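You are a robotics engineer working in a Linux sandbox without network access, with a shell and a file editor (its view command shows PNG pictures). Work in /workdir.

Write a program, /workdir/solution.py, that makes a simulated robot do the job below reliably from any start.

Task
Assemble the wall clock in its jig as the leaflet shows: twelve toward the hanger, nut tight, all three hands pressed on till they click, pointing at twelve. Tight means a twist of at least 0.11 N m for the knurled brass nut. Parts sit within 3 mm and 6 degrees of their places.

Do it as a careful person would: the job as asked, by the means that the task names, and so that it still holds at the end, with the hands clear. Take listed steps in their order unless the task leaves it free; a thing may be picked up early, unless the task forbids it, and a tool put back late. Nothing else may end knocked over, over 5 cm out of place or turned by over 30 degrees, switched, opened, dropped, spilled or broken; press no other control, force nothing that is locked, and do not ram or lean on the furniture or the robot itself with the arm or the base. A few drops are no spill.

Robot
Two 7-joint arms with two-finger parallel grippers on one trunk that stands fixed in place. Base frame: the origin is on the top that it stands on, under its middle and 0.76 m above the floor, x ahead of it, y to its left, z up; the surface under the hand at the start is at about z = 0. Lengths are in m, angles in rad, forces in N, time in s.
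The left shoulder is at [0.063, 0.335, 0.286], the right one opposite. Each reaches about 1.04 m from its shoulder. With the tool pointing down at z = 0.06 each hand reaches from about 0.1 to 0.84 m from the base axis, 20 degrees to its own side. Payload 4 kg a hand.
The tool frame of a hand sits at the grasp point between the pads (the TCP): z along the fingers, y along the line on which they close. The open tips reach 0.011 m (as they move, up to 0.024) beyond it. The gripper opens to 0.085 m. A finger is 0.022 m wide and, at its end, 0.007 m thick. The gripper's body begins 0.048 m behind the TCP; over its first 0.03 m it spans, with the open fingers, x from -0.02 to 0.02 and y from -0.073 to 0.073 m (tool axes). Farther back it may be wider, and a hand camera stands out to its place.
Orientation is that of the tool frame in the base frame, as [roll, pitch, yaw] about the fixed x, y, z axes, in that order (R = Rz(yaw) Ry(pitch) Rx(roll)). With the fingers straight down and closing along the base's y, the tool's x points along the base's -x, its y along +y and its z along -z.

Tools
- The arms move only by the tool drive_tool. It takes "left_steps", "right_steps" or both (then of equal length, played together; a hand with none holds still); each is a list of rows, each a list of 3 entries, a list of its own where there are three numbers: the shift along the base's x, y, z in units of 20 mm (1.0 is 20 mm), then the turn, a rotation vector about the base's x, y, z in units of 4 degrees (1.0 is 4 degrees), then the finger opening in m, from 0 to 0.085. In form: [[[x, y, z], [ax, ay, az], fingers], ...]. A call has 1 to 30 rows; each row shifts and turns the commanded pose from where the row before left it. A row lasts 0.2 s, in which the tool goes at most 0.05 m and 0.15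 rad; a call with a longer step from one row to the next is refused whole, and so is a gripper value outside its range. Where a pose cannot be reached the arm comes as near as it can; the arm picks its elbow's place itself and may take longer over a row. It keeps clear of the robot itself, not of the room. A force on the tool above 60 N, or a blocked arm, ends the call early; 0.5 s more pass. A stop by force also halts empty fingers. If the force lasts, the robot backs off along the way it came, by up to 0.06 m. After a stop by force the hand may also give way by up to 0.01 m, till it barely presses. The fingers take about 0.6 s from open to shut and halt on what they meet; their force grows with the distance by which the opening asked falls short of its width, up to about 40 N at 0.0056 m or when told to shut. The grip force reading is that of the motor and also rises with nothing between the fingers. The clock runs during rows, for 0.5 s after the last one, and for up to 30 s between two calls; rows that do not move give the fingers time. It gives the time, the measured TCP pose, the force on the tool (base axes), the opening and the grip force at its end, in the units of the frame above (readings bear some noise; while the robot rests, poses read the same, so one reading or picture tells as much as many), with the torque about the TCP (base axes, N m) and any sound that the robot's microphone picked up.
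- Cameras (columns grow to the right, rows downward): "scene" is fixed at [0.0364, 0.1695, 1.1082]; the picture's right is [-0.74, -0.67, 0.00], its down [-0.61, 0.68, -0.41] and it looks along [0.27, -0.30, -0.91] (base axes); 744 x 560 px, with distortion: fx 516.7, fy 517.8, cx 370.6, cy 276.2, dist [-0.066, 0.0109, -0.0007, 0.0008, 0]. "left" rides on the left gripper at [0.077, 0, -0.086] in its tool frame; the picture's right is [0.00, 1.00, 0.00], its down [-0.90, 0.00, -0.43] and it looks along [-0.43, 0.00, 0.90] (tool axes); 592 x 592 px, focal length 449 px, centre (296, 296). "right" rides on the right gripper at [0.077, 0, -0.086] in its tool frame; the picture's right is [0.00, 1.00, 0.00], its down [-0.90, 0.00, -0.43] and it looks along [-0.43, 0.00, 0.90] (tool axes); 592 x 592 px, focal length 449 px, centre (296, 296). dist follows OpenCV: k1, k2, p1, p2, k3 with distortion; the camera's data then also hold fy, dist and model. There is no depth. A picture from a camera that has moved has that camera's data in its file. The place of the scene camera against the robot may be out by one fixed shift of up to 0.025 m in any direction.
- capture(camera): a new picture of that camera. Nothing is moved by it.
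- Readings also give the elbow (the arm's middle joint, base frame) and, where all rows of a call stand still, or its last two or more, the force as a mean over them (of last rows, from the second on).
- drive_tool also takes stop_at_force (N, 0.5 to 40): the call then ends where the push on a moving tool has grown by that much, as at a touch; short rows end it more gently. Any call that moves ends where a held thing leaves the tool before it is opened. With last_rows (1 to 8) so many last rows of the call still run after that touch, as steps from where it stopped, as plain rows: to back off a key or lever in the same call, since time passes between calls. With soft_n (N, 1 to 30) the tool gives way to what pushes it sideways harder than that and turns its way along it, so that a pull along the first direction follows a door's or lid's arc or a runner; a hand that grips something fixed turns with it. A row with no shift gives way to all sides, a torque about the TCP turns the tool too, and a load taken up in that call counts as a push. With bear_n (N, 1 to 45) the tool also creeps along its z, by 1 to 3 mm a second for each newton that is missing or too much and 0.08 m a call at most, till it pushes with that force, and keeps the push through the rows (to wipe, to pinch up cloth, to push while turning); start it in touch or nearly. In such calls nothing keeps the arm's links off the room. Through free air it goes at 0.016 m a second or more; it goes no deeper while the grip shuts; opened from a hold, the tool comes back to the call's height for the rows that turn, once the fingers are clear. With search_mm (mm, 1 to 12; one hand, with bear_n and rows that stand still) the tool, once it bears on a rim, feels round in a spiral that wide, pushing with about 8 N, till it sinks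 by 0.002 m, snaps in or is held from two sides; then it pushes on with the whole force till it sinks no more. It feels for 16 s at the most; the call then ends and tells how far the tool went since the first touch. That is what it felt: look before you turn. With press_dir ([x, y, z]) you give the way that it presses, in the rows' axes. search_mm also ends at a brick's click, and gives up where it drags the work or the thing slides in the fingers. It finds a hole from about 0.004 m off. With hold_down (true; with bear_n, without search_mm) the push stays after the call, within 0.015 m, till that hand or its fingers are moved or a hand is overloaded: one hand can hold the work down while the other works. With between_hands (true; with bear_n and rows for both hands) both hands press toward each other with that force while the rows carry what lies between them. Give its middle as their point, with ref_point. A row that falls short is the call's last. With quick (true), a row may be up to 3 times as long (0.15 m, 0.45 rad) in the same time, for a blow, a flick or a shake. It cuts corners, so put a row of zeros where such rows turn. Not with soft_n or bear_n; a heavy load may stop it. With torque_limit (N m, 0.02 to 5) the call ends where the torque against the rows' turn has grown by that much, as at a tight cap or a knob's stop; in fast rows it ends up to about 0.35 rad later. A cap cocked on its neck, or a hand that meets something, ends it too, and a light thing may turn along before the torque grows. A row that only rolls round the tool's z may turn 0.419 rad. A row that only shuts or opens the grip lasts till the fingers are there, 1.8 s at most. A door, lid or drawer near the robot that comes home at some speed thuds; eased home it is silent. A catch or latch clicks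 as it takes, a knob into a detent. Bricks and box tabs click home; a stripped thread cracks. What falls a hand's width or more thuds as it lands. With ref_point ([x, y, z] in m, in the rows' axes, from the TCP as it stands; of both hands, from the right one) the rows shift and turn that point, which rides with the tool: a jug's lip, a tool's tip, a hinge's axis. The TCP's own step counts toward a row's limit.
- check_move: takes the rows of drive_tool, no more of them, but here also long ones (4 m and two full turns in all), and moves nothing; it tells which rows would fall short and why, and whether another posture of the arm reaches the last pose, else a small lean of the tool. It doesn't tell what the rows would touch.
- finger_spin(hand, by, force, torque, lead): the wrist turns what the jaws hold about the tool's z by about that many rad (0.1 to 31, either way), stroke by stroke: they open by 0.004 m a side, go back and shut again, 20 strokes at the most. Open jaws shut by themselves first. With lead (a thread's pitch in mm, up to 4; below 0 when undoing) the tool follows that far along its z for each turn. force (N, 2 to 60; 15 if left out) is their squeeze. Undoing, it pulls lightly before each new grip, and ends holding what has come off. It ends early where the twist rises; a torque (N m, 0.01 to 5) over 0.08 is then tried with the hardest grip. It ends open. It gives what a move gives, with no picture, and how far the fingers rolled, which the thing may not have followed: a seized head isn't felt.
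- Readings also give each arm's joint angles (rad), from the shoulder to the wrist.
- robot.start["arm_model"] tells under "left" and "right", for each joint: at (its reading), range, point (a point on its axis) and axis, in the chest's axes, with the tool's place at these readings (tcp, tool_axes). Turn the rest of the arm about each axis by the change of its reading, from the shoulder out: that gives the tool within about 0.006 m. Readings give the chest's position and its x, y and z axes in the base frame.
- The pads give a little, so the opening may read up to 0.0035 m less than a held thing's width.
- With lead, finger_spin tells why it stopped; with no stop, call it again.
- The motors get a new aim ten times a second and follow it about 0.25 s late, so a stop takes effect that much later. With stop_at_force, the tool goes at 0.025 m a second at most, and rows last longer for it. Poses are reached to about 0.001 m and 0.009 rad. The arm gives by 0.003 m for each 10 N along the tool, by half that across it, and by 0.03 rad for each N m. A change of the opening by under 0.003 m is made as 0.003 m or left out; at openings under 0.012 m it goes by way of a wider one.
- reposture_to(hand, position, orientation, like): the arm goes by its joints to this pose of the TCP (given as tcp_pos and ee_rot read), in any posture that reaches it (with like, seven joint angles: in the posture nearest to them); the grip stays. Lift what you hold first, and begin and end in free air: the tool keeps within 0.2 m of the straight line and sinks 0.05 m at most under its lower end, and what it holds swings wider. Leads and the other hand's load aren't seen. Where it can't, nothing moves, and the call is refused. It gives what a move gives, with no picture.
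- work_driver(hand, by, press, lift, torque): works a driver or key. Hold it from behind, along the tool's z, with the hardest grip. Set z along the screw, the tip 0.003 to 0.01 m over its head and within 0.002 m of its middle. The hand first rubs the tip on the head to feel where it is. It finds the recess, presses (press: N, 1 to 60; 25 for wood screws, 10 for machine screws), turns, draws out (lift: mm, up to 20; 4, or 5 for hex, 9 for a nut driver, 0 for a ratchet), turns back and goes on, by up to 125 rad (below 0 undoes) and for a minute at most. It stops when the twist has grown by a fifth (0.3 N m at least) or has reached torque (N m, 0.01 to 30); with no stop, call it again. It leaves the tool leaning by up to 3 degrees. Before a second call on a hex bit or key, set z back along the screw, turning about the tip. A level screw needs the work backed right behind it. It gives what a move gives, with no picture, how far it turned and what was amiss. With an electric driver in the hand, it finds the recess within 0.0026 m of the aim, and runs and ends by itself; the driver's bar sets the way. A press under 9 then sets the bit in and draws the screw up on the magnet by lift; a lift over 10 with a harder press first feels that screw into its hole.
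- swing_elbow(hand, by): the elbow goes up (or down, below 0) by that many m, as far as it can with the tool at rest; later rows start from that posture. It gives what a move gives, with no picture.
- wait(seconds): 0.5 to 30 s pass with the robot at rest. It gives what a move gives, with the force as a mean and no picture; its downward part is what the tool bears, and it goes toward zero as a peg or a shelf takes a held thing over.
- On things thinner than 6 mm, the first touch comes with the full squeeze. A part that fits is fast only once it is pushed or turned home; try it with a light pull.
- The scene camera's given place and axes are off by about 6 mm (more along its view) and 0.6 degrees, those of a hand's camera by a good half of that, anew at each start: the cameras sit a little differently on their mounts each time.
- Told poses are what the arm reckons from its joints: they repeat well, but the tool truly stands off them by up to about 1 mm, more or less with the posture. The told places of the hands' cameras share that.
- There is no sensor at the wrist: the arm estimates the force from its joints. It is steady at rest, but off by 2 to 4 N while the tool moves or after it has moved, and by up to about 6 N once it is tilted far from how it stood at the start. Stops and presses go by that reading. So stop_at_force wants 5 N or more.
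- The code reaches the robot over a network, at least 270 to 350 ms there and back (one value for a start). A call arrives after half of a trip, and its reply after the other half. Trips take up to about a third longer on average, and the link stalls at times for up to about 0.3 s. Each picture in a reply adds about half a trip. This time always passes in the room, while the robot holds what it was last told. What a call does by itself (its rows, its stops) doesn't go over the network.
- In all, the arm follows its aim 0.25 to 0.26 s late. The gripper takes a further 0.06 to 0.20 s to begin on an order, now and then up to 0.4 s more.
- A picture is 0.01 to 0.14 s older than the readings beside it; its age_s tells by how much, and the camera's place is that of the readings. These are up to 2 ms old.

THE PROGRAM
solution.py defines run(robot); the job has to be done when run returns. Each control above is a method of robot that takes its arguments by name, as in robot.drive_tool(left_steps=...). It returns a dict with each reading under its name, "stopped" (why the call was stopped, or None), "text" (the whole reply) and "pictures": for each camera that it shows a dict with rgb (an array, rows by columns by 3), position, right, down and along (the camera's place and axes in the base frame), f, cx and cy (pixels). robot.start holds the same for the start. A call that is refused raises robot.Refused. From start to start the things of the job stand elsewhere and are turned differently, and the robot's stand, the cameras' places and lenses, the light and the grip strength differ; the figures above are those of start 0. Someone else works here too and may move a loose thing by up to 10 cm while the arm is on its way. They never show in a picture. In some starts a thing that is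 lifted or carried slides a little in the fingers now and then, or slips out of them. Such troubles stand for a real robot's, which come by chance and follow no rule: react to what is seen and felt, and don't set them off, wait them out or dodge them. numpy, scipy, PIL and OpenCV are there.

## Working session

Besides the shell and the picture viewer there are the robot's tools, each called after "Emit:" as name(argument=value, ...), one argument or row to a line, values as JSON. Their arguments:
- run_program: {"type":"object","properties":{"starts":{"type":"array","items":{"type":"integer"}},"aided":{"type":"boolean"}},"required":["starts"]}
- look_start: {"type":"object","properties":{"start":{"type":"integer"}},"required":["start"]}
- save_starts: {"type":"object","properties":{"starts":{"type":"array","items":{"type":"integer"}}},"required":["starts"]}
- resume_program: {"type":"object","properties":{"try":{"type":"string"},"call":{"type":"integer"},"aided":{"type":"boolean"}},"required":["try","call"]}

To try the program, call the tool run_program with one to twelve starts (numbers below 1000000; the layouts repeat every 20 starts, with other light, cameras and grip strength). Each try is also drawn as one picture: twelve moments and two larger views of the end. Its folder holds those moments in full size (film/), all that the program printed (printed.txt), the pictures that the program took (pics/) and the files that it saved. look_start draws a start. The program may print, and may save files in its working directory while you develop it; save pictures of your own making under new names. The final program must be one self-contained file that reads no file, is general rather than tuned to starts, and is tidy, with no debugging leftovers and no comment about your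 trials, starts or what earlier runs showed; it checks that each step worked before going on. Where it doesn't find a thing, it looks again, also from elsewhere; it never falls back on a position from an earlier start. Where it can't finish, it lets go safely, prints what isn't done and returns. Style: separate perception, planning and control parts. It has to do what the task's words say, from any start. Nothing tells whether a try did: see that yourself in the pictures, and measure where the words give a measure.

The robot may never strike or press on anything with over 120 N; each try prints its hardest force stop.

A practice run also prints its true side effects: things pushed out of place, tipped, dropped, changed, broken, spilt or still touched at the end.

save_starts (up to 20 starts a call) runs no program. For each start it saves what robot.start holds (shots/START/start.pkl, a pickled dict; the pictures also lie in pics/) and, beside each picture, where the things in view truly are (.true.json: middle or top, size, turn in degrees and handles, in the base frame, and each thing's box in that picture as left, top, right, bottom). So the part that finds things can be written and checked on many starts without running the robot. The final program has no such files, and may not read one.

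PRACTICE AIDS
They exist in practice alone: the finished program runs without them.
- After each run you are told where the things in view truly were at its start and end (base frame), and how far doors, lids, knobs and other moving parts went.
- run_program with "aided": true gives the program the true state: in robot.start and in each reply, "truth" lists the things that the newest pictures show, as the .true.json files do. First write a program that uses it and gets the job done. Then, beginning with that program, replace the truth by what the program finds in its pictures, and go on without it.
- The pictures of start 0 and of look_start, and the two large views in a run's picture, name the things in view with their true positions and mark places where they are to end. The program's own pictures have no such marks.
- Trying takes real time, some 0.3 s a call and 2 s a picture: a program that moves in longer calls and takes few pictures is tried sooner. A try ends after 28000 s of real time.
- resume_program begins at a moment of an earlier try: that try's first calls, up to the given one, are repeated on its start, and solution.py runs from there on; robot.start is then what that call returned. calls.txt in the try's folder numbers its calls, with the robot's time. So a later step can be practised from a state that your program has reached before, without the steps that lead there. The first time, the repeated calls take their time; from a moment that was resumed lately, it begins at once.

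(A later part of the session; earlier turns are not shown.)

Emit:
run_program(
  starts=[200,201,202,203,204,205,206,207,208,209,210,211],
  aided=true,
)

```text
start 200: the program ran to its end; ended at 655 s after 225 calls; force stops 0; side effects: none; picture: runs/022_start200/film.png
truly, at the start (base frame, m): rubber gasket middle [0.357, -0.055, 0.054], turned -90.0 degrees; berry clock dial middle [0.305, 0.28, 0.057], turned -55.0 degrees; steel washer middle [0.357, -0.12, 0.053], turned -90.0 degrees; knurled brass nut middle [0.357, -0.182, 0.054], turned -90.0 degrees; hour hand middle [0.261, -0.055, 0.057], turned -90.0 degrees; minute hand middle [0.271, -0.119, 0.057], turned -90.0 degrees; second hand middle [0.272, -0.182, 0.058], turned -90.0 degrees; leaflet middle [0.63, -0.165, 0.373], turned -90.0 degrees; drying box knob middle [0.494, -0.304, 0.08], turned to -35.0 degrees (shut -35.0, open 35.0); drying box door middle [0.501, -0.126, 0.127], turned to 0.0 degrees (shut 0.0, open 110.0); drying box plug middle [0.42, -0.498, 0.16], turned -180.0 degrees; clock movement middle [0.318, 0.08, 0.066], turned -90.0 degrees; drying box cord middle [0.472, -0.44, 0.031]; clock work board middle [0.305, 0.08, 0.03], turned -90.0 degrees; press screw middle [0.72, 0.27, 0.203], turned to 0.0 degrees (shut 0.0, open 1620.0)
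truly, at the end (base frame, m): berry clock dial middle [0.306, 0.08, 0.067], turned -92.0 degrees; steel washer middle [0.306, 0.08, 0.066], turned -92.0 degrees; knurled brass nut middle [0.305, 0.08, 0.071], turned -119.0 degrees; hour hand middle [0.323, 0.08, 0.079], turned -92.0 degrees; minute hand middle [0.333, 0.079, 0.085], turned -92.0 degrees; second hand middle [0.334, 0.08, 0.092], turned -91.0 degrees; clock work board middle [0.305, 0.08, 0.03], turned -90.0 degrees; leaflet middle [0.63, -0.165, 0.373], turned -90.0 degrees; drying box door middle [0.501, -0.126, 0.127], turned to 0.0 degrees (shut 0.0, open 110.0)
truly, parts that move: drying box knob turns from -35 (shut) to 35 (open) degrees: -35 at the start, -35 to -35 on the way, -35 at the end; drying box door turns from 0 (shut) to 110 (open) degrees: 0 at the start, 0 to 0 on the way, 0 at the end; press screw turns from 0 (shut) to 1620 (open) degrees: 0 at the start, 0 to 0 on the way, 0 at the end; press ram slides from 0 (shut) to 36 (open) mm: 0 at the start, 0 to 0 on the way, 0 at the end; press plate slides from 0 (shut) to 14 (open) mm: -0 at the start, -0 to -0 on the way, -0 at the end
 to the torque asked for ['fingers rolled: 0.035', 'strokes: 2'] [0.305, 0.0806, 0.0906] 0.0308 [ 0.4  0.5 -0.6  2.1  0.4  0.6  0.7]
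[444 c125 p37]   !! finger_spin the twist at the wrist rose to the torque asked for ['fingers rolled: 0.035', 'strokes: 2'] [0.305, 0.0806, 0.0904] 0.0311 [ 0.3  0.5 -0.6  2.1  0.5  0.6  0.8]
[451 c128 p37]   home
[461 c132 p39] shaft 306.31 81.24
[461 c132 p39]  confirm nut 2 [306.3  81.4  66.7] t[ 0. -1.] h-0.2 0.39  TRUE [305.  80.] z67 h-28 t0
[483 c144 p43]   feel 5 short 3.1 F [-0.6, -0.4, 0.6]
[495 c150 p45] shaft 306.31 81.24
[495 c150 p45]  confirm hour hand 2 [306.4  81.5  77.3] t[ 6. -2.] h-1.9 0.44  TRUE [305.5  80.6] z74 h-2 t6
[508 c155 p45]   !! drive_tool stopped in row 13 (left hand): the force on the tool changed by as much as was asked; the commanded pose now lies on the row's line, as far along as the tool got ['heard: snap'] [0.3062, 0.0798, 0.1053] 0.0084 
[508 c155 p45]   feel 24 short 14.1 F [-0.9, 0.9, 3.8]
[520 c161 p47] shaft 306.31 81.24
[520 c161 p47]  confirm hour hand 2 [306.7  81.6  75.7] t[-0. -2.] h-2.1 0.44  TRUE [305.5  80.6] z76 h-2 t0
[535 c170 p50]  held minute hand [-0.8 -0.   0. ] [-0.1  1.1 -0.4]  TRUE [ 244. -118.] z61 h0 t0
[545 c173 p51]   feel 5 short 2.7 F [0.6, 0.6, 1.3]
[557 c179 p53] shaft 306.31 81.24
[557 c179 p53]  confirm minute hand 2 [306.2  81.3  83.1] t[6. 1.] h-1.7 0.55  TRUE [305.   79.5] z77 h-1 t6
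[569 c184 p53]   !! drive_tool stopped in row 13 (left hand): the force on the tool changed by as much as was asked; the commanded pose now lies on the row's line, as far along as the tool got ['heard: snap'] [0.307, 0.0799, 0.1113] 0.008 
[569 c184 p53]   feel 24 short 14.1 F [-1.5, 0.5, 2.7]
[581 c190 p55] shaft 306.31 81.24
[581 c190 p55]  confirm minute hand 2 [306.7  81.4  81.2] t[0. 1.] h-2.0 0.49  TRUE [305.  80.] z82 h-2 t0
[622 c210 p61] shaft 306.31 81.24
[622 c210 p61]  confirm second hand 2 [306.4  81.5  87.7] t[1. 2.] h-0.9 0.45  TRUE [305.5  80. ] z83 h0 t6
[633 c215 p61]   !! drive_tool stopped in row 12 (left hand): the force on the tool changed by as much as was asked; the commanded pose now lies on the row's line, as far along as the tool got ['heard: snap'] [0.3071, 0.0802, 0.1193] 0.0 
[633 c215 p61]   feel 24 short 14.1 F [0.1, 0.0, 4.1]
[640 c219 p61]   home
[650 c223 p63] shaft 306.31 81.24
[650 c223 p63]  confirm second hand 2 [306.7  81.3  87.5] t[-1.  1.] h-1.1 0.48  TRUE [305.5  80.5] z88 h-1 t0
The clock is assembled.
[655 c225 p63] end cpu 55

start 201: the program ran to its end; ended at 646 s after 224 calls; force stops 0; side effects: none; picture: runs/022_start201/film.png
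truly, at the start (base frame, m): rubber gasket middle [0.357, -0.005, 0.054], turned -90.0 degrees; berry clock dial middle [0.305, 0.33, 0.057], turned -55.0 degrees; steel washer middle [0.357, -0.07, 0.053], turned -90.0 degrees; knurled brass nut middle [0.357, -0.132, 0.054], turned -90.0 degrees; hour hand middle [0.26, -0.005, 0.057], turned -90.0 degrees; minute hand middle [0.271, -0.069, 0.057], turned -90.0 degrees; second hand middle [0.271, -0.132, 0.058], turned -90.0 degrees; leaflet middle [0.63, -0.115, 0.373], turned -90.0 degrees; drying box door middle [0.501, -0.076, 0.127], turned to 0.0 degrees (shut 0.0, open 110.0); drying box knob middle [0.494, -0.254, 0.08], turned to -35.0 degrees (shut -35.0, open 35.0); drying box cord middle [0.471, -0.39, 0.031]; clock movement middle [0.318, 0.13, 0.066], turned -90.0 degrees; press screw middle [0.72, 0.319, 0.203], turned to 0.0 degrees (shut 0.0, open 1620.0); clock work board middle [0.305, 0.13, 0.03], turned -90.0 degrees; press ram middle [0.72, 0.3, 0.101], slid to 0.0 (shut 0.0, open 0.036); press plate middle [0.72, 0.3, 0.069], slid to -0.0 (shut 0.0, open 0.014)
truly, at the end (base frame, m): berry clock dial middle [0.305, 0.13, 0.067], turned -90.0 degrees; steel washer middle [0.305, 0.13, 0.066], turned -92.0 degrees; knurled brass nut middle [0.305, 0.13, 0.071], turned -116.0 degrees; hour hand middle [0.322, 0.13, 0.079], turned -91.0 degrees; minute hand middle [0.333, 0.13, 0.085], turned -90.0 degrees; second hand middle [0.333, 0.13, 0.092], turned -90.0 degrees; clock work board middle [0.305, 0.13, 0.03], turned -90.0 degrees; drying box door middle [0.501, -0.076, 0.127], turned to 0.0 degrees (shut 0.0, open 110.0); leaflet middle [0.63, -0.115, 0.373], turned -90.0 degrees
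truly, parts that move: drying box door turns from 0 (shut) to 110 (open) degrees: 0 at the start, 0 to 0 on the way, 0 at the end; drying box knob turns from -35 (shut) to 35 (open) degrees: -35 at the start, -35 to -35 on the way, -35 at the end; press screw turns from 0 (shut) to 1620 (open) degrees: 0 at the start, 0 to 0 on the way, 0 at the end; press ram slides from 0 (shut) to 36 (open) mm: 0 at the start, 0 to 0 on the way, 0 at the end; press plate slides from 0 (shut) to 14 (open) mm: -0 at the start, -0 to -0 on the way, -0 at the end; kitchen scale tare button slides from 0 (shut) to 2 (open) mm: -0 at the start, -0 to -0 on the way, -0 at the end
 p36]   !! finger_spin the twist at the wrist rose to the torque asked for ['fingers rolled: 0.035', 'strokes: 2'] [0.3049, 0.1303, 0.0951] 0.0296 [ 0.2  0.5 -0.6  2.2  0.5  0.6  0.8]
[440 c123 p36]   !! finger_spin the twist at the wrist rose to the torque asked for ['fingers rolled: 0.035', 'strokes: 2'] [0.3051, 0.1306, 0.095] 0.0296 [ 0.2  0.5 -0.7  2.2  0.5  0.6  0.9]
[447 c126 p36]   home
[456 c130 p38] shaft 303.22 129.36
[456 c130 p38]  confirm nut 2 [303.1 129.3  66.9] t[2. 0.] h0.1 0.40  TRUE [305. 130.] z67 h-24 t0
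[479 c142 p42]   feel 5 short 2.3 F [0.6, 0.3, -0.7]
[490 c148 p44] shaft 303.22 129.36
[490 c148 p44]  confirm hour hand 2 [302.8 129.1  77.4] t[6. 0.] h-0.8 0.43  TRUE [304.5 130.3] z74 h-1 t6
[502 c153 p44]   !! drive_tool stopped in row 12 (left hand): the force on the tool changed by as much as was asked; the commanded pose now lies on the row's line, as far along as the tool got ['heard: snap'] [0.3045, 0.13, 0.1053] 0.0076 
[502 c153 p44]   feel 24 short 14.1 F [1.6, 0.8, 3.0]
[514 c159 p46] shaft 303.22 129.36
[514 c159 p46]  confirm hour hand 2 [303.5 129.5  75.6] t[1. 0.] h-0.8 0.45  TRUE [304.5 130.3] z76 h-1 t0
[551 c178 p52] shaft 303.22 129.36
[551 c178 p52]  confirm minute hand 2 [302.7 129.1  82.2] t[5. 1.] h-1.1 0.37  TRUE [305.  129.5] z77 h-1 t6
[560 c182 p52]   feel 5 short 1.1 F [-0.8, 1.4, 2.7]
[563 c183 p52]   !! drive_tool stopped in row 12 (left hand): the force on the tool changed by as much as was asked; the commanded pose now lies on the row's line, as far along as the tool got ['heard: snap'] [0.3052, 0.1294, 0.1115] 0.0076 
[563 c183 p52]   feel 24 short 14.3 F [-1.1, 1.6, 3.6]
[575 c189 p54] shaft 303.22 129.36
[575 c189 p54]  confirm minute hand 2 [303.7 129.7  81.4] t[0. 1.] h0.1 0.51  TRUE [305. 130.] z82 h0 t0
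[614 c209 p60] shaft 303.22 129.36
[614 c209 p60]  confirm second hand 2 [302.4 128.3  88.9] t[5. 2.] h-0.4 0.46  TRUE [304.5 129.5] z84 h-1 t6
[622 c213 p60]   feel 5 short 1.2 F [1.9, 1.2, 2.1]
[625 c214 p60]   !! drive_tool stopped in row 12 (left hand): the force on the tool changed by as much as was asked; the commanded pose now lies on the row's line, as far along as the tool got ['heard: snap'] [0.3047, 0.1292, 0.1194] 0.0 
[625 c214 p60]   feel 24 short 14.1 F [2.2, 0.2, 2.8]
[632 c218 p60]   home
[641 c222 p62] shaft 303.22 129.36
[641 c222 p62]  confirm second hand 2 [303.1 129.   87.6] t[1. 1.] h0.1 0.47  TRUE [304.5 130. ] z88 h0 t0
The clock is assembled.
[646 c224 p62] end cpu 53

start 202: the program ran to its end; ended at 791 s after 273 calls; force stops 0; side effects: none; picture: runs/022_start202/film.png
truly, at the start (base frame, m): rubber gasket middle [0.307, -0.005, 0.054], turned -90.0 degrees; berry clock dial middle [0.255, 0.33, 0.057], turned -55.0 degrees; steel washer middle [0.307, -0.07, 0.053], turned -90.0 degrees; knurled brass nut middle [0.307, -0.132, 0.054], turned -90.0 degrees; hour hand middle [0.21, -0.005, 0.057], turned -90.0 degrees; minute hand middle [0.221, -0.069, 0.057], turned -90.0 degrees; second hand middle [0.221, -0.132, 0.058], turned -90.0 degrees; leaflet middle [0.58, -0.115, 0.373], turned -90.0 degrees; press screw middle [0.67, 0.319, 0.203], turned to 0.0 degrees (shut 0.0, open 1620.0); drying box door middle [0.451, -0.076, 0.127], turned to 0.0 degrees (shut 0.0, open 110.0); press ram middle [0.67, 0.3, 0.101], slid to 0.0 (shut 0.0, open 0.036); drying box knob middle [0.444, -0.254, 0.08], turned to -35.0 degrees (shut -35.0, open 35.0); drying box plug middle [0.37, -0.448, 0.16], turned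 180.0 degrees; press plate middle [0.67, 0.3, 0.069], slid to -0.0 (shut 0.0, open 0.014); drying box cord middle [0.421, -0.39, 0.031]; clock work board middle [0.255, 0.13, 0.03], turned -90.0 degrees
truly, at the end (base frame, m): berry clock dial middle [0.255, 0.13, 0.067], turned -94.0 degrees; steel washer middle [0.254, 0.13, 0.066], turned -95.0 degrees; knurled brass nut middle [0.255, 0.13, 0.071], turned -115.0 degrees; hour hand middle [0.272, 0.129, 0.079], turned -91.0 degrees; minute hand middle [0.283, 0.129, 0.085], turned -91.0 degrees; second hand middle [0.283, 0.128, 0.092], turned -94.0 degrees; clock work board middle [0.255, 0.13, 0.03], turned -90.0 degrees; drying box door middle [0.451, -0.076, 0.127], turned to 0.0 degrees (shut 0.0, open 110.0); leaflet middle [0.58, -0.115, 0.373], turned -90.0 degrees
truly, parts that move: press screw turns from 0 (shut) to 1620 (open) degrees: 0 at the start, 0 to 0 on the way, 0 at the end; drying box door turns from 0 (shut) to 110 (open) degrees: 0 at the start, 0 to 0 on the way, 0 at the end; press ram slides from 0 (shut) to 36 (open) mm: 0 at the start, 0 to 0 on the way, 0 at the end; drying box knob turns from -35 (shut) to 35 (open) degrees: -35 at the start, -35 to -35 on the way, -35 at the end; press plate slides from 0 (shut) to 14 (open) mm: -0 at the start, -0 to -0 on the way, -0 at the end; kitchen scale tare button slides from 0 (shut) to 2 (open) mm: -0 at the start, -0 to -0 on the way, -0 at the end
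  TRUE [254.5 130.3] z74 h-1 t6
[559 c174 p50]   !! drive_tool stopped in row 10 (left hand): the force on the tool changed by as much as was asked; the commanded pose now lies on the row's line, as far along as the tool got ['heard: snap'] [0.2557, 0.1284, 0.1057] 0.0081 
[559 c174 p50]   feel 24 short 13.8 F [0.3, 0.5, 2.3]
[571 c180 p52] shaft 254.59 128.17
[571 c180 p52]  confirm hour hand 2 [254.8 127.8  75.2] t[ 1. -0.] h-0.7 0.38  TRUE [254.5 130. ] z76 h0 t0
[577 c182 p52]   home
[600 c194 p56]   feel 5 short 1.2 F [1.0, -0.4, 2.1]
[612 c200 p58] shaft 254.59 128.17
[612 c200 p58]  confirm minute hand 2 [254.  127.4  83. ] t[ 6. -0.] h-2.2 0.55  TRUE [254. 129.] z77 h-2 t6
[623 c205 p58]   !! drive_tool stopped in row 12 (left hand): the force on the tool changed by as much as was asked; the commanded pose now lies on the row's line, as far along as the tool got ['heard: snap'] [0.2551, 0.1285, 0.1115] 0.0081 
[623 c205 p58]   feel 24 short 13.6 F [0.2, 0.3, 3.3]
[635 c211 p60] shaft 254.59 128.17
[635 c211 p60]  confirm minute hand 2 [254.6 128.1  81.1] t[ 0. -1.] h-0.4 0.50  TRUE [255. 130.] z82 h0 t0
[658 c223 p64]  held second hand [6.1 0.4 0.5] [-4.  -0.   0.3]  TRUE [254.5 129. ] z99 h-2 t1
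[674 c231 p66] shaft 254.59 128.17
[674 c231 p66]  confirm second hand 2 [254.3 128.2  86.4] t[10. -1.] h-1.7 0.07  TRUE [267.9  89.2] z65 h18 t5
[682 c235 p67]   home
[709 c243 p71]  inspect second hand [267.4  87.7  65.8] t[-3. -6.] h17.9 0.35  TRUE [267.9  89.2] z65 h18 t5
[709 c243 p71]  grasp second hand (array([267.2,  87.3,  91.6]), array([27.9,  0. , -0. ]), 'cost 2.2 open 22 spare 1.1', array([0., 0., 3.]), np.False_)
[738 c245 p72]  confirm second hand 4 [267.6  87.6  65.4] t[-3. -4.] h18.0 0.41  TRUE [267.9  89.2] z65 h18 t5
[745 c250 p73]  held second hand [-0.5  0.4  0.1] [-1.7  2.2  0.6]  TRUE [267.9  89.2] z68 h18 t5
[763 c260 p76] shaft 254.59 128.17
[763 c260 p76]  confirm second hand 2 [253.7 127.8  88.3] t[ 6. -0.] h-4.2 0.48  TRUE [254.6 130. ] z83 h-4 t6
[774 c265 p76]   !! drive_tool stopped in row 12 (left hand): the force on the tool changed by as much as was asked; the commanded pose now lies on the row's line, as far along as the tool got ['heard: snap'] [0.2556, 0.1292, 0.1197] 0.0 
[774 c265 p76]   feel 24 short 13.8 F [0.8, 0.4, 3.7]
[786 c271 p78] shaft 254.59 128.17
[786 c271 p78]  confirm second hand 2 [254.4 127.4  87.1] t[ 1. -1.] h-3.3 0.46  TRUE [254.6 130. ] z88 h-4 t0
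The clock is assembled.
[790 c273 p78] end cpu 134

start 203: the program ran to its end; ended at 647 s after 225 calls; force stops 0; side effects: none; picture: runs/022_start203/film.png
truly, at the start (base frame, m): rubber gasket middle [0.307, -0.055, 0.054], turned -90.0 degrees; berry clock dial middle [0.255, 0.28, 0.057], turned -55.0 degrees; steel washer middle [0.307, -0.12, 0.053], turned -90.0 degrees; knurled brass nut middle [0.307, -0.182, 0.054], turned -90.0 degrees; hour hand middle [0.21, -0.055, 0.057], turned -90.0 degrees; minute hand middle [0.221, -0.119, 0.057], turned -90.0 degrees; second hand middle [0.221, -0.182, 0.058], turned -90.0 degrees; drying box plug middle [0.37, -0.498, 0.16], turned 180.0 degrees; leaflet middle [0.58, -0.165, 0.373], turned -90.0 degrees; drying box knob middle [0.444, -0.304, 0.08], turned to -35.0 degrees (shut -35.0, open 35.0); drying box door middle [0.451, -0.126, 0.127], turned to 0.0 degrees (shut 0.0, open 110.0); drying box cord middle [0.421, -0.44, 0.031]; press screw middle [0.67, 0.269, 0.203], turned to 0.0 degrees (shut 0.0, open 1620.0); clock movement middle [0.268, 0.08, 0.066], turned -90.0 degrees; press ram middle [0.67, 0.25, 0.101], slid to 0.0 (shut 0.0, open 0.036); clock work board middle [0.255, 0.08, 0.03], turned -90.0 degrees
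truly, at the end (base frame, m): berry clock dial middle [0.255, 0.08, 0.067], turned -93.0 degrees; steel washer middle [0.255, 0.08, 0.066], turned -94.0 degrees; knurled brass nut middle [0.255, 0.08, 0.071], turned -114.0 degrees; hour hand middle [0.272, 0.079, 0.079], turned -94.0 degrees; minute hand middle [0.283, 0.079, 0.085], turned -91.0 degrees; second hand middle [0.283, 0.079, 0.092], turned -91.0 degrees; clock work board middle [0.255, 0.08, 0.03], turned -90.0 degrees; leaflet middle [0.58, -0.165, 0.373], turned -90.0 degrees; drying box door middle [0.451, -0.126, 0.127], turned to 0.0 degrees (shut 0.0, open 110.0)
truly, parts that move: drying box knob turns from -35 (shut) to 35 (open) degrees: -35 at the start, -35 to -35 on the way, -35 at the end; drying box door turns from 0 (shut) to 110 (open) degrees: 0 at the start, 0 to 0 on the way, 0 at the end; press screw turns from 0 (shut) to 1620 (open) degrees: 0 at the start, 0 to 0 on the way, 0 at the end; press ram slides from 0 (shut) to 36 (open) mm: 0 at the start, 0 to 0 on the way, 0 at the end; press plate slides from 0 (shut) to 14 (open) mm: -0 at the start, -0 to -0 on the way, -0 at the end; kitchen scale tare button slides from 0 (shut) to 2 (open) mm: -0 at the start, -0 to -0 on the way, -0 at the end
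 torque asked for ['fingers rolled: 0.035', 'strokes: 2'] [0.2552, 0.0803, 0.0945] 0.0297 [ 0.4  0.5 -0.6  2.2  0.4  0.6  0.6]
[443 c125 p36]   !! finger_spin the twist at the wrist rose to the torque asked for ['fingers rolled: 0.035', 'strokes: 2'] [0.2554, 0.0806, 0.0944] 0.0297 [ 0.4  0.5 -0.6  2.2  0.5  0.6  0.6]
[451 c128 p36]   home
[460 c132 p38] shaft 255.95 79.83
[460 c132 p38]  confirm nut 2 [255.8  79.8  67. ] t[1. 0.] h0.1 0.42  TRUE [255.  80.] z67 h-23 t0
[482 c144 p42]   feel 5 short 1.9 F [-2.5, 0.4, 1.7]
[494 c150 p44] shaft 255.95 79.83
[494 c150 p44]  confirm hour hand 2 [255.4  79.4  77.7] t[ 6. -1.] h-2.9 0.43  TRUE [254.5  79.9] z74 h-3 t6
[505 c155 p44]   !! drive_tool stopped in row 11 (left hand): the force on the tool changed by as much as was asked; the commanded pose now lies on the row's line, as far along as the tool got ['heard: snap'] [0.2561, 0.079, 0.1054] 0.008 
[505 c155 p44]   feel 24 short 14.0 F [-1.9, 1.5, 5.8]
[512 c159 p44]   home
[521 c163 p46] shaft 255.95 79.83
[521 c163 p46]  confirm hour hand 2 [256.1  79.4  76.1] t[ 0. -1.] h-3.2 0.45  TRUE [254.5  79.9] z76 h-3 t0
[558 c181 p52] shaft 255.95 79.83
[558 c181 p52]  confirm minute hand 2 [255.8  79.2  83.6] t[6. 1.] h-1.3 0.57  TRUE [255.   79.5] z77 h-1 t6
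[569 c186 p52]   !! drive_tool stopped in row 12 (left hand): the force on the tool changed by as much as was asked; the commanded pose now lies on the row's line, as far along as the tool got ['heard: snap'] [0.256, 0.0775, 0.1117] 0.0077 
[569 c186 p52]   feel 24 short 14.3 F [-2.1, -0.2, 4.0]
[581 c192 p54] shaft 255.95 79.83
[581 c192 p54]  confirm minute hand 2 [256.1  79.4  81.9] t[0. 1.] h-1.1 0.49  TRUE [255.   79.5] z82 h-1 t0
[604 c204 p58]  held second hand [ 0.1 -0.   0.1] [-0.3  3.4 -0.1]  TRUE [254.5  79.5] z99 h-1 t1
[620 c212 p60] shaft 255.95 79.83
[620 c212 p60]  confirm second hand 2 [254.7  79.6  89.1] t[ 4. -0.] h-1.2 0.48  TRUE [254.5  79.5] z84 h-1 t6
[627 c216 p60]   feel 5 short 1.1 F [-2.2, -0.2, 2.6]
[630 c217 p60]   !! drive_tool stopped in row 12 (left hand): the force on the tool changed by as much as was asked; the commanded pose now lies on the row's line, as far along as the tool got ['heard: snap'] [0.2553, 0.0792, 0.1198] 0.0 
[630 c217 p60]   feel 24 short 14.4 F [-2.3, 0.0, 3.2]
[642 c223 p62] shaft 255.95 79.83
[642 c223 p62]  confirm second hand 2 [255.5  79.4  88.4] t[ 1. -2.] h-0.9 0.54  TRUE [254.5  79.5] z88 h-1 t0
The clock is assembled.
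[647 c225 p62] end cpu 56

start 204: the program ran to its end; ended at 696 s after 240 calls; force stops 0; side effects: none; picture: runs/022_start204/film.png
truly, at the start (base frame, m): rubber gasket middle [0.307, -0.005, 0.054], turned -90.0 degrees; berry clock dial middle [0.255, 0.33, 0.057], turned -55.0 degrees; steel washer middle [0.307, -0.07, 0.053], turned -90.0 degrees; knurled brass nut middle [0.307, -0.132, 0.054], turned -90.0 degrees; hour hand middle [0.21, -0.005, 0.057], turned -90.0 degrees; minute hand middle [0.221, -0.069, 0.057], turned -90.0 degrees; second hand middle [0.221, -0.132, 0.058], turned -90.0 degrees; leaflet middle [0.58, -0.115, 0.373], turned -90.0 degrees; drying box door middle [0.451, -0.076, 0.127], turned to 0.0 degrees (shut 0.0, open 110.0); drying box knob middle [0.444, -0.254, 0.08], turned to -35.0 degrees (shut -35.0, open 35.0); drying box plug middle [0.37, -0.448, 0.16], turned 180.0 degrees; press screw middle [0.67, 0.319, 0.203], turned to 0.0 degrees (shut 0.0, open 1620.0); clock movement middle [0.268, 0.13, 0.066], turned -90.0 degrees; clock work board middle [0.255, 0.13, 0.03], turned -90.0 degrees; press ram middle [0.67, 0.3, 0.101], slid to 0.0 (shut 0.0, open 0.036); press plate middle [0.67, 0.3, 0.069], slid to -0.0 (shut 0.0, open 0.014)
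truly, at the end (base frame, m): berry clock dial middle [0.255, 0.13, 0.067], turned -91.0 degrees; steel washer middle [0.255, 0.131, 0.066], turned -92.0 degrees; knurled brass nut middle [0.255, 0.13, 0.071], turned -114.0 degrees; hour hand middle [0.273, 0.131, 0.079], turned -89.0 degrees; minute hand middle [0.283, 0.13, 0.085], turned -90.0 degrees; second hand middle [0.284, 0.13, 0.092], turned -91.0 degrees; clock work board middle [0.255, 0.13, 0.03], turned -90.0 degrees; drying box door middle [0.451, -0.076, 0.127], turned to 0.0 degrees (shut 0.0, open 110.0); leaflet middle [0.58, -0.115, 0.373], turned -90.0 degrees
truly, parts that move: drying box door turns from 0 (shut) to 110 (open) degrees: 0 at the start, 0 to 0 on the way, 0 at the end; drying box knob turns from -35 (shut) to 35 (open) degrees: -35 at the start, -35 to -35 on the way, -35 at the end; press screw turns from 0 (shut) to 1620 (open) degrees: 0 at the start, 0 to 0 on the way, 0 at the end; press ram slides from 0 (shut) to 36 (open) mm: 0 at the start, 0 to 0 on the way, 0 at the end; press plate slides from 0 (shut) to 14 (open) mm: -0 at the start, -0 to -0 on the way, -0 at the end; kitchen scale tare button slides from 0 (shut) to 2 (open) mm: -0 at the start, -0 to -0 on the way, -0 at the end
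wrist rose to the torque asked for ['fingers rolled: 0.035', 'strokes: 2'] [0.256, 0.131, 0.0952] 0.0296 [ 0.2  0.4 -0.7  2.3  0.5  0.5  0.6]
[485 c140 p42]   !! finger_spin the twist at the wrist rose to the torque asked for ['fingers rolled: 0.035', 'strokes: 2'] [0.2563, 0.1314, 0.0949] 0.0296 [ 0.2  0.4 -0.7  2.3  0.5  0.5  0.7]
[492 c143 p42]   home
[501 c147 p44] shaft 256.52 129.17
[501 c147 p44]  confirm nut 2 [256.4 129.2  67.1] t[ 1. -0.] h0.2 0.40  TRUE [255. 130.] z67 h-23 t0
[516 c156 p47]  held hour hand [-0.8 -0.4 -0. ] [ 0.1  0.2 -0.1]  TRUE [193.5  -5. ] z62 h0 t1
[537 c165 p50] shaft 256.26 128.88
[537 c165 p50]  confirm hour hand 2 [256.  129.1  77.7] t[ 6. -1.] h0.4 0.45  TRUE [254.5 129.7] z74 h1 t6
[549 c170 p50]   !! drive_tool stopped in row 10 (left hand): the force on the tool changed by as much as was asked; the commanded pose now lies on the row's line, as far along as the tool got ['heard: snap'] [0.2556, 0.1296, 0.1061] 0.0031 
[549 c170 p50]   feel 24 short 13.5 F [-0.4, 0.1, 1.9]
[561 c176 p52] shaft 256.26 128.88
[561 c176 p52]  confirm hour hand 2 [256.8 129.   75.7] t[ 0. -2.] h0.9 0.44  TRUE [255.5 129.4] z76 h2 t0
[566 c178 p52]   home
[588 c189 p56]  held minute hand [ 0.8 -0.   0.3] [-0.3  1.8 -0. ]  TRUE [254. 130.] z97 h0 t1
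[604 c197 p58] shaft 256.26 128.88
[604 c197 p58]  confirm minute hand 2 [255.8 129.5  83.2] t[6. 1.] h-0.4 0.55  TRUE [254. 130.] z78 h0 t6
[615 c202 p58]   !! drive_tool stopped in row 11 (left hand): the force on the tool changed by as much as was asked; the commanded pose now lies on the row's line, as far along as the tool got ['heard: snap'] [0.256, 0.1292, 0.1122] 0.0088 
[615 c202 p58]   feel 24 short 13.6 F [-1.4, 0.3, 2.3]
[627 c208 p60] shaft 256.26 128.88
[627 c208 p60]  confirm minute hand 2 [256.1 129.3  81.6] t[ 0. -0.] h-0.5 0.53  TRUE [255. 130.] z82 h0 t0
[668 c227 p66] shaft 256.26 128.88
[668 c227 p66]  confirm second hand 2 [256.1 128.4  89.6] t[6. 1.] h-0.9 0.48  TRUE [254.5 129.5] z84 h-1 t6
[678 c232 p66]   !! drive_tool stopped in row 12 (left hand): the force on the tool changed by as much as was asked; the commanded pose now lies on the row's line, as far along as the tool got ['heard: snap'] [0.2558, 0.1286, 0.1204] 0.0 
[678 c232 p66]   feel 24 short 13.9 F [-0.4, 1.8, 2.1]
[691 c238 p68] shaft 256.26 128.88
[691 c238 p68]  confirm second hand 2 [256.6 129.2  87.9] t[ 1. -0.] h-1.0 0.49  TRUE [255.5 130.5] z88 h-1 t0
The clock is assembled.
[695 c240 p68] end cpu 63

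start 205: the program ran to its end; ended at 735 s after 250 calls; force stops 0; side effects: none; picture: runs/022_start205/film.png
truly, at the start (base frame, m): rubber gasket middle [0.357, -0.005, 0.054], turned -90.0 degrees; berry clock dial middle [0.305, 0.33, 0.057], turned -55.0 degrees; steel washer middle [0.357, -0.07, 0.053], turned -90.0 degrees; knurled brass nut middle [0.357, -0.132, 0.054], turned -90.0 degrees; hour hand middle [0.26, -0.005, 0.057], turned -90.0 degrees; minute hand middle [0.271, -0.069, 0.057], turned -90.0 degrees; second hand middle [0.271, -0.132, 0.058], turned -90.0 degrees; leaflet middle [0.63, -0.115, 0.373], turned -90.0 degrees; drying box plug middle [0.42, -0.448, 0.16], turned 180.0 degrees; drying box knob middle [0.494, -0.254, 0.08], turned to -35.0 degrees (shut -35.0, open 35.0); drying box door middle [0.501, -0.076, 0.127], turned to 0.0 degrees (shut 0.0, open 110.0); clock movement middle [0.318, 0.13, 0.066], turned -90.0 degrees; drying box cord middle [0.471, -0.39, 0.031]; clock work board middle [0.305, 0.13, 0.03], turned -90.0 degrees; press screw middle [0.72, 0.319, 0.203], turned to 0.0 degrees (shut 0.0, open 1620.0); press ram middle [0.72, 0.3, 0.101], slid to 0.0 (shut 0.0, open 0.036)
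truly, at the end (base frame, m): berry clock dial middle [0.306, 0.131, 0.067], turned -89.0 degrees; steel washer middle [0.305, 0.131, 0.066], turned -90.0 degrees; knurled brass nut middle [0.305, 0.13, 0.071], turned -124.0 degrees; hour hand middle [0.323, 0.13, 0.079], turned -90.0 degrees; minute hand middle [0.333, 0.131, 0.085], turned -89.0 degrees; second hand middle [0.334, 0.131, 0.092], turned -89.0 degrees; clock work board middle [0.305, 0.13, 0.03], turned -90.0 degrees; drying box door middle [0.501, -0.076, 0.127], turned to 0.0 degrees (shut 0.0, open 110.0); leaflet middle [0.63, -0.115, 0.373], turned -90.0 degrees
truly, parts that move: drying box knob turns from -35 (shut) to 35 (open) degrees: -35 at the start, -35 to -35 on the way, -35 at the end; drying box door turns from 0 (shut) to 110 (open) degrees: 0 at the start, 0 to 0 on the way, 0 at the end; press screw turns from 0 (shut) to 1620 (open) degrees: 0 at the start, 0 to 0 on the way, 0 at the end; press ram slides from 0 (shut) to 36 (open) mm: 0 at the start, 0 to 0 on the way, 0 at the end; press plate slides from 0 (shut) to 14 (open) mm: -0 at the start, -0 to -0 on the way, -0 at the end; kitchen scale tare button slides from 0 (shut) to 2 (open) mm: -0 at the start, -0 to -0 on the way, -0 at the end
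', 'strokes: 2'] [0.3058, 0.128, 0.0924] 0.0307 [ 0.5  0.4 -0.2  2.2  0.1  0.5  0.7]
[511 c149 p45]   !! finger_spin the twist at the wrist rose to the torque asked for ['fingers rolled: 0.035', 'strokes: 2'] [0.3055, 0.128, 0.0923] 0.0307 [ 0.5  0.4 -0.2  2.2  0.2  0.5  0.8]
[522 c150 p45]   !! finger_spin the twist at the wrist rose to the torque asked for ['fingers rolled: 0.035', 'strokes: 2'] [0.3053, 0.1282, 0.0922] 0.0295 [ 0.5  0.4 -0.3  2.2  0.2  0.5  0.8]
[530 c153 p45]   home
[539 c157 p47] shaft 305.39 128.23
[539 c157 p47]  confirm nut 2 [305.6 128.3  66.5] t[-0. -0.] h-0.0 0.35  TRUE [305. 130.] z67 h-33 t0
[576 c176 p53] shaft 305.39 128.23
[576 c176 p53]  confirm hour hand 2 [305.3 128.8  77.5] t[ 5. -3.] h-0.1 0.40  TRUE [304.5 129.7] z74 h1 t6
[588 c181 p53]   !! drive_tool stopped in row 11 (left hand): the force on the tool changed by as much as was asked; the commanded pose now lies on the row's line, as far along as the tool got ['heard: snap'] [0.3051, 0.1298, 0.1057] 0.0071 
[588 c181 p53]   feel 24 short 13.7 F [1.4, 0.2, 2.5]
[600 c187 p55] shaft 305.39 128.23
[600 c187 p55]  confirm hour hand 2 [305.8 128.5  75.4] t[-0. -3.] h0.5 0.40  TRUE [305.5 129.7] z76 h1 t0
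[625 c199 p59]   feel 5 short 3.4 F [2.4, -1.7, 0.0]
[633 c203 p59]   home
[643 c207 p61] shaft 305.39 128.23
[643 c207 p61]  confirm minute hand 2 [305.3 128.9  82.9] t[6. 1.] h0.6 0.57  TRUE [305.  130.5] z77 h1 t6
[654 c212 p61]   !! drive_tool stopped in row 12 (left hand): the force on the tool changed by as much as was asked; the commanded pose now lies on the row's line, as far along as the tool got ['heard: snap'] [0.3059, 0.1293, 0.1117] 0.0087 
[654 c212 p61]   feel 24 short 13.7 F [2.7, -0.6, 3.6]
[666 c218 p63] shaft 305.39 128.23
[666 c218 p63]  confirm minute hand 2 [305.8 128.9  81.6] t[-0.  1.] h0.5 0.51  TRUE [305.  130.5] z82 h1 t0
[706 c237 p69] shaft 305.39 128.23
[706 c237 p69]  confirm second hand 2 [305.4 129.   89.2] t[ 5. -1.] h0.8 0.47  TRUE [305.5 130.5] z84 h1 t6
[718 c242 p69]   !! drive_tool stopped in row 13 (left hand): the force on the tool changed by as much as was asked; the commanded pose now lies on the row's line, as far along as the tool got ['heard: snap'] [0.3064, 0.1286, 0.1198] 0.0 
[718 c242 p69]   feel 24 short 13.8 F [1.4, -0.5, 2.0]
[730 c248 p71] shaft 305.39 128.23
[730 c248 p71]  confirm second hand 2 [305.6 128.8  87.6] t[ 0. -1.] h0.8 0.48  TRUE [305.5 130.5] z88 h1 t0
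The clock is assembled.
[735 c250 p71] end cpu 69

start 206: the program ran to its end; ended at 664 s after 231 calls; force stops 0; side effects: none; picture: runs/022_start206/film.png
truly, at the start (base frame, m): rubber gasket middle [0.307, -0.005, 0.054], turned -90.0 degrees; berry clock dial middle [0.255, 0.33, 0.057], turned -55.0 degrees; steel washer middle [0.307, -0.07, 0.053], turned -90.0 degrees; knurled brass nut middle [0.307, -0.132, 0.054], turned -90.0 degrees; hour hand middle [0.21, -0.005, 0.057], turned -90.0 degrees; minute hand middle [0.221, -0.069, 0.057], turned -90.0 degrees; second hand middle [0.221, -0.132, 0.058], turned -90.0 degrees; leaflet middle [0.58, -0.115, 0.373], turned -90.0 degrees; drying box door middle [0.451, -0.076, 0.127], turned to 0.0 degrees (shut 0.0, open 110.0); drying box knob middle [0.444, -0.254, 0.08], turned to -35.0 degrees (shut -35.0, open 35.0); drying box plug middle [0.37, -0.448, 0.16], turned 180.0 degrees; clock movement middle [0.268, 0.13, 0.066], turned -90.0 degrees; clock work board middle [0.255, 0.13, 0.03], turned -90.0 degrees; drying box cord middle [0.421, -0.39, 0.031]; press screw middle [0.67, 0.319, 0.203], turned to 0.0 degrees (shut 0.0, open 1620.0)
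truly, at the end (base frame, m): berry clock dial middle [0.256, 0.129, 0.067], turned -92.0 degrees; steel washer middle [0.255, 0.13, 0.066], turned -92.0 degrees; knurled brass nut middle [0.255, 0.129, 0.071], turned -113.0 degrees; hour hand middle [0.273, 0.13, 0.079], turned -88.0 degrees; minute hand middle [0.283, 0.129, 0.085], turned -91.0 degrees; second hand middle [0.284, 0.129, 0.092], turned -92.0 degrees; clock work board middle [0.255, 0.13, 0.03], turned -90.0 degrees; drying box door middle [0.451, -0.076, 0.127], turned to 0.0 degrees (shut 0.0, open 110.0); leaflet middle [0.58, -0.115, 0.373], turned -90.0 degrees
truly, parts that move: drying box door turns from 0 (shut) to 110 (open) degrees: 0 at the start, 0 to 0 on the way, 0 at the end; drying box knob turns from -35 (shut) to 35 (open) degrees: -35 at the start, -35 to -35 on the way, -35 at the end; press screw turns from 0 (shut) to 1620 (open) degrees: 0 at the start, 0 to 0 on the way, 0 at the end; kitchen scale tare button slides from 0 (shut) to 2 (open) mm: -0 at the start, -0 to -0 on the way, -0 at the end; press plate slides from 0 (shut) to 14 (open) mm: -0 at the start, -0 to -0 on the way, -0 at the end
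 0.1299, 0.0927] 0.0308 [ 0.1  0.5 -0.9  2.3  0.7  0.6  1.3]
[436 c128 p37]   !! finger_spin the twist at the wrist rose to the torque asked for ['fingers rolled: 0.035', 'strokes: 2'] [0.2558, 0.1299, 0.0928] 0.03 [ 0.1  0.5 -0.9  2.3  0.8  0.6  1.4]
[447 c129 p37]   !! finger_spin the twist at the wrist rose to the torque asked for ['fingers rolled: 0.035', 'strokes: 2'] [0.2562, 0.1297, 0.0925] 0.03 [ 0.1  0.5 -1.   2.3  0.8  0.6  1.5]
[455 c132 p37]   home
[464 c136 p39] shaft 256.74 129.71
[464 c136 p39]  confirm nut 2 [256.7 129.8  66.2] t[ 1. -0.] h-0.1 0.42  TRUE [255. 130.] z67 h-22 t0
[488 c148 p43]   feel 5 short 1.8 F [-0.4, 1.5, -0.3]
[500 c154 p45] shaft 256.74 129.71
[500 c154 p45]  confirm hour hand 2 [256.  129.6  76.7] t[ 6. -2.] h-0.3 0.44  TRUE [254.5 130. ] z74 h0 t6
[512 c159 p45]   !! drive_tool stopped in row 12 (left hand): the force on the tool changed by as much as was asked; the commanded pose now lies on the row's line, as far along as the tool got ['heard: snap'] [0.2559, 0.1288, 0.1061] 0.0081 
[512 c159 p45]   feel 24 short 14.0 F [0.9, 0.5, 2.9]
[524 c165 p47] shaft 256.74 129.71
[524 c165 p47]  confirm hour hand 2 [256.6 130.3  75.2] t[-0. -2.] h1.3 0.42  TRUE [254.5 130.4] z76 h2 t0
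[530 c167 p47]   home
[566 c185 p53] shaft 256.74 129.71
[566 c185 p53]  confirm minute hand 2 [255.8 130.1  82.8] t[6. 0.] h-1.4 0.56  TRUE [254.  130.5] z77 h-1 t6
[578 c190 p53]   !! drive_tool stopped in row 12 (left hand): the force on the tool changed by as much as was asked; the commanded pose now lies on the row's line, as far along as the tool got ['heard: snap'] [0.2554, 0.1288, 0.112] 0.0089 
[578 c190 p53]   feel 24 short 13.9 F [-1.1, 1.6, 3.0]
[590 c196 p55] shaft 256.74 129.71
[590 c196 p55]  confirm minute hand 2 [256.5 130.2  81.1] t[ 0. -1.] h-1.2 0.54  TRUE [255.  130.5] z82 h-1 t0
[631 c216 p61] shaft 256.74 129.71
[631 c216 p61]  confirm second hand 2 [257.2 129.5  87.1] t[2. 1.] h-2.9 0.48  TRUE [255.5 130.5] z84 h-3 t5
[642 c221 p61]   !! drive_tool stopped in row 12 (left hand): the force on the tool changed by as much as was asked; the commanded pose now lies on the row's line, as far along as the tool got ['heard: snap'] [0.256, 0.1291, 0.1202] 0.0 
[642 c221 p61]   feel 24 short 14.1 F [0.0, -0.1, 4.7]
[650 c225 p61]   home
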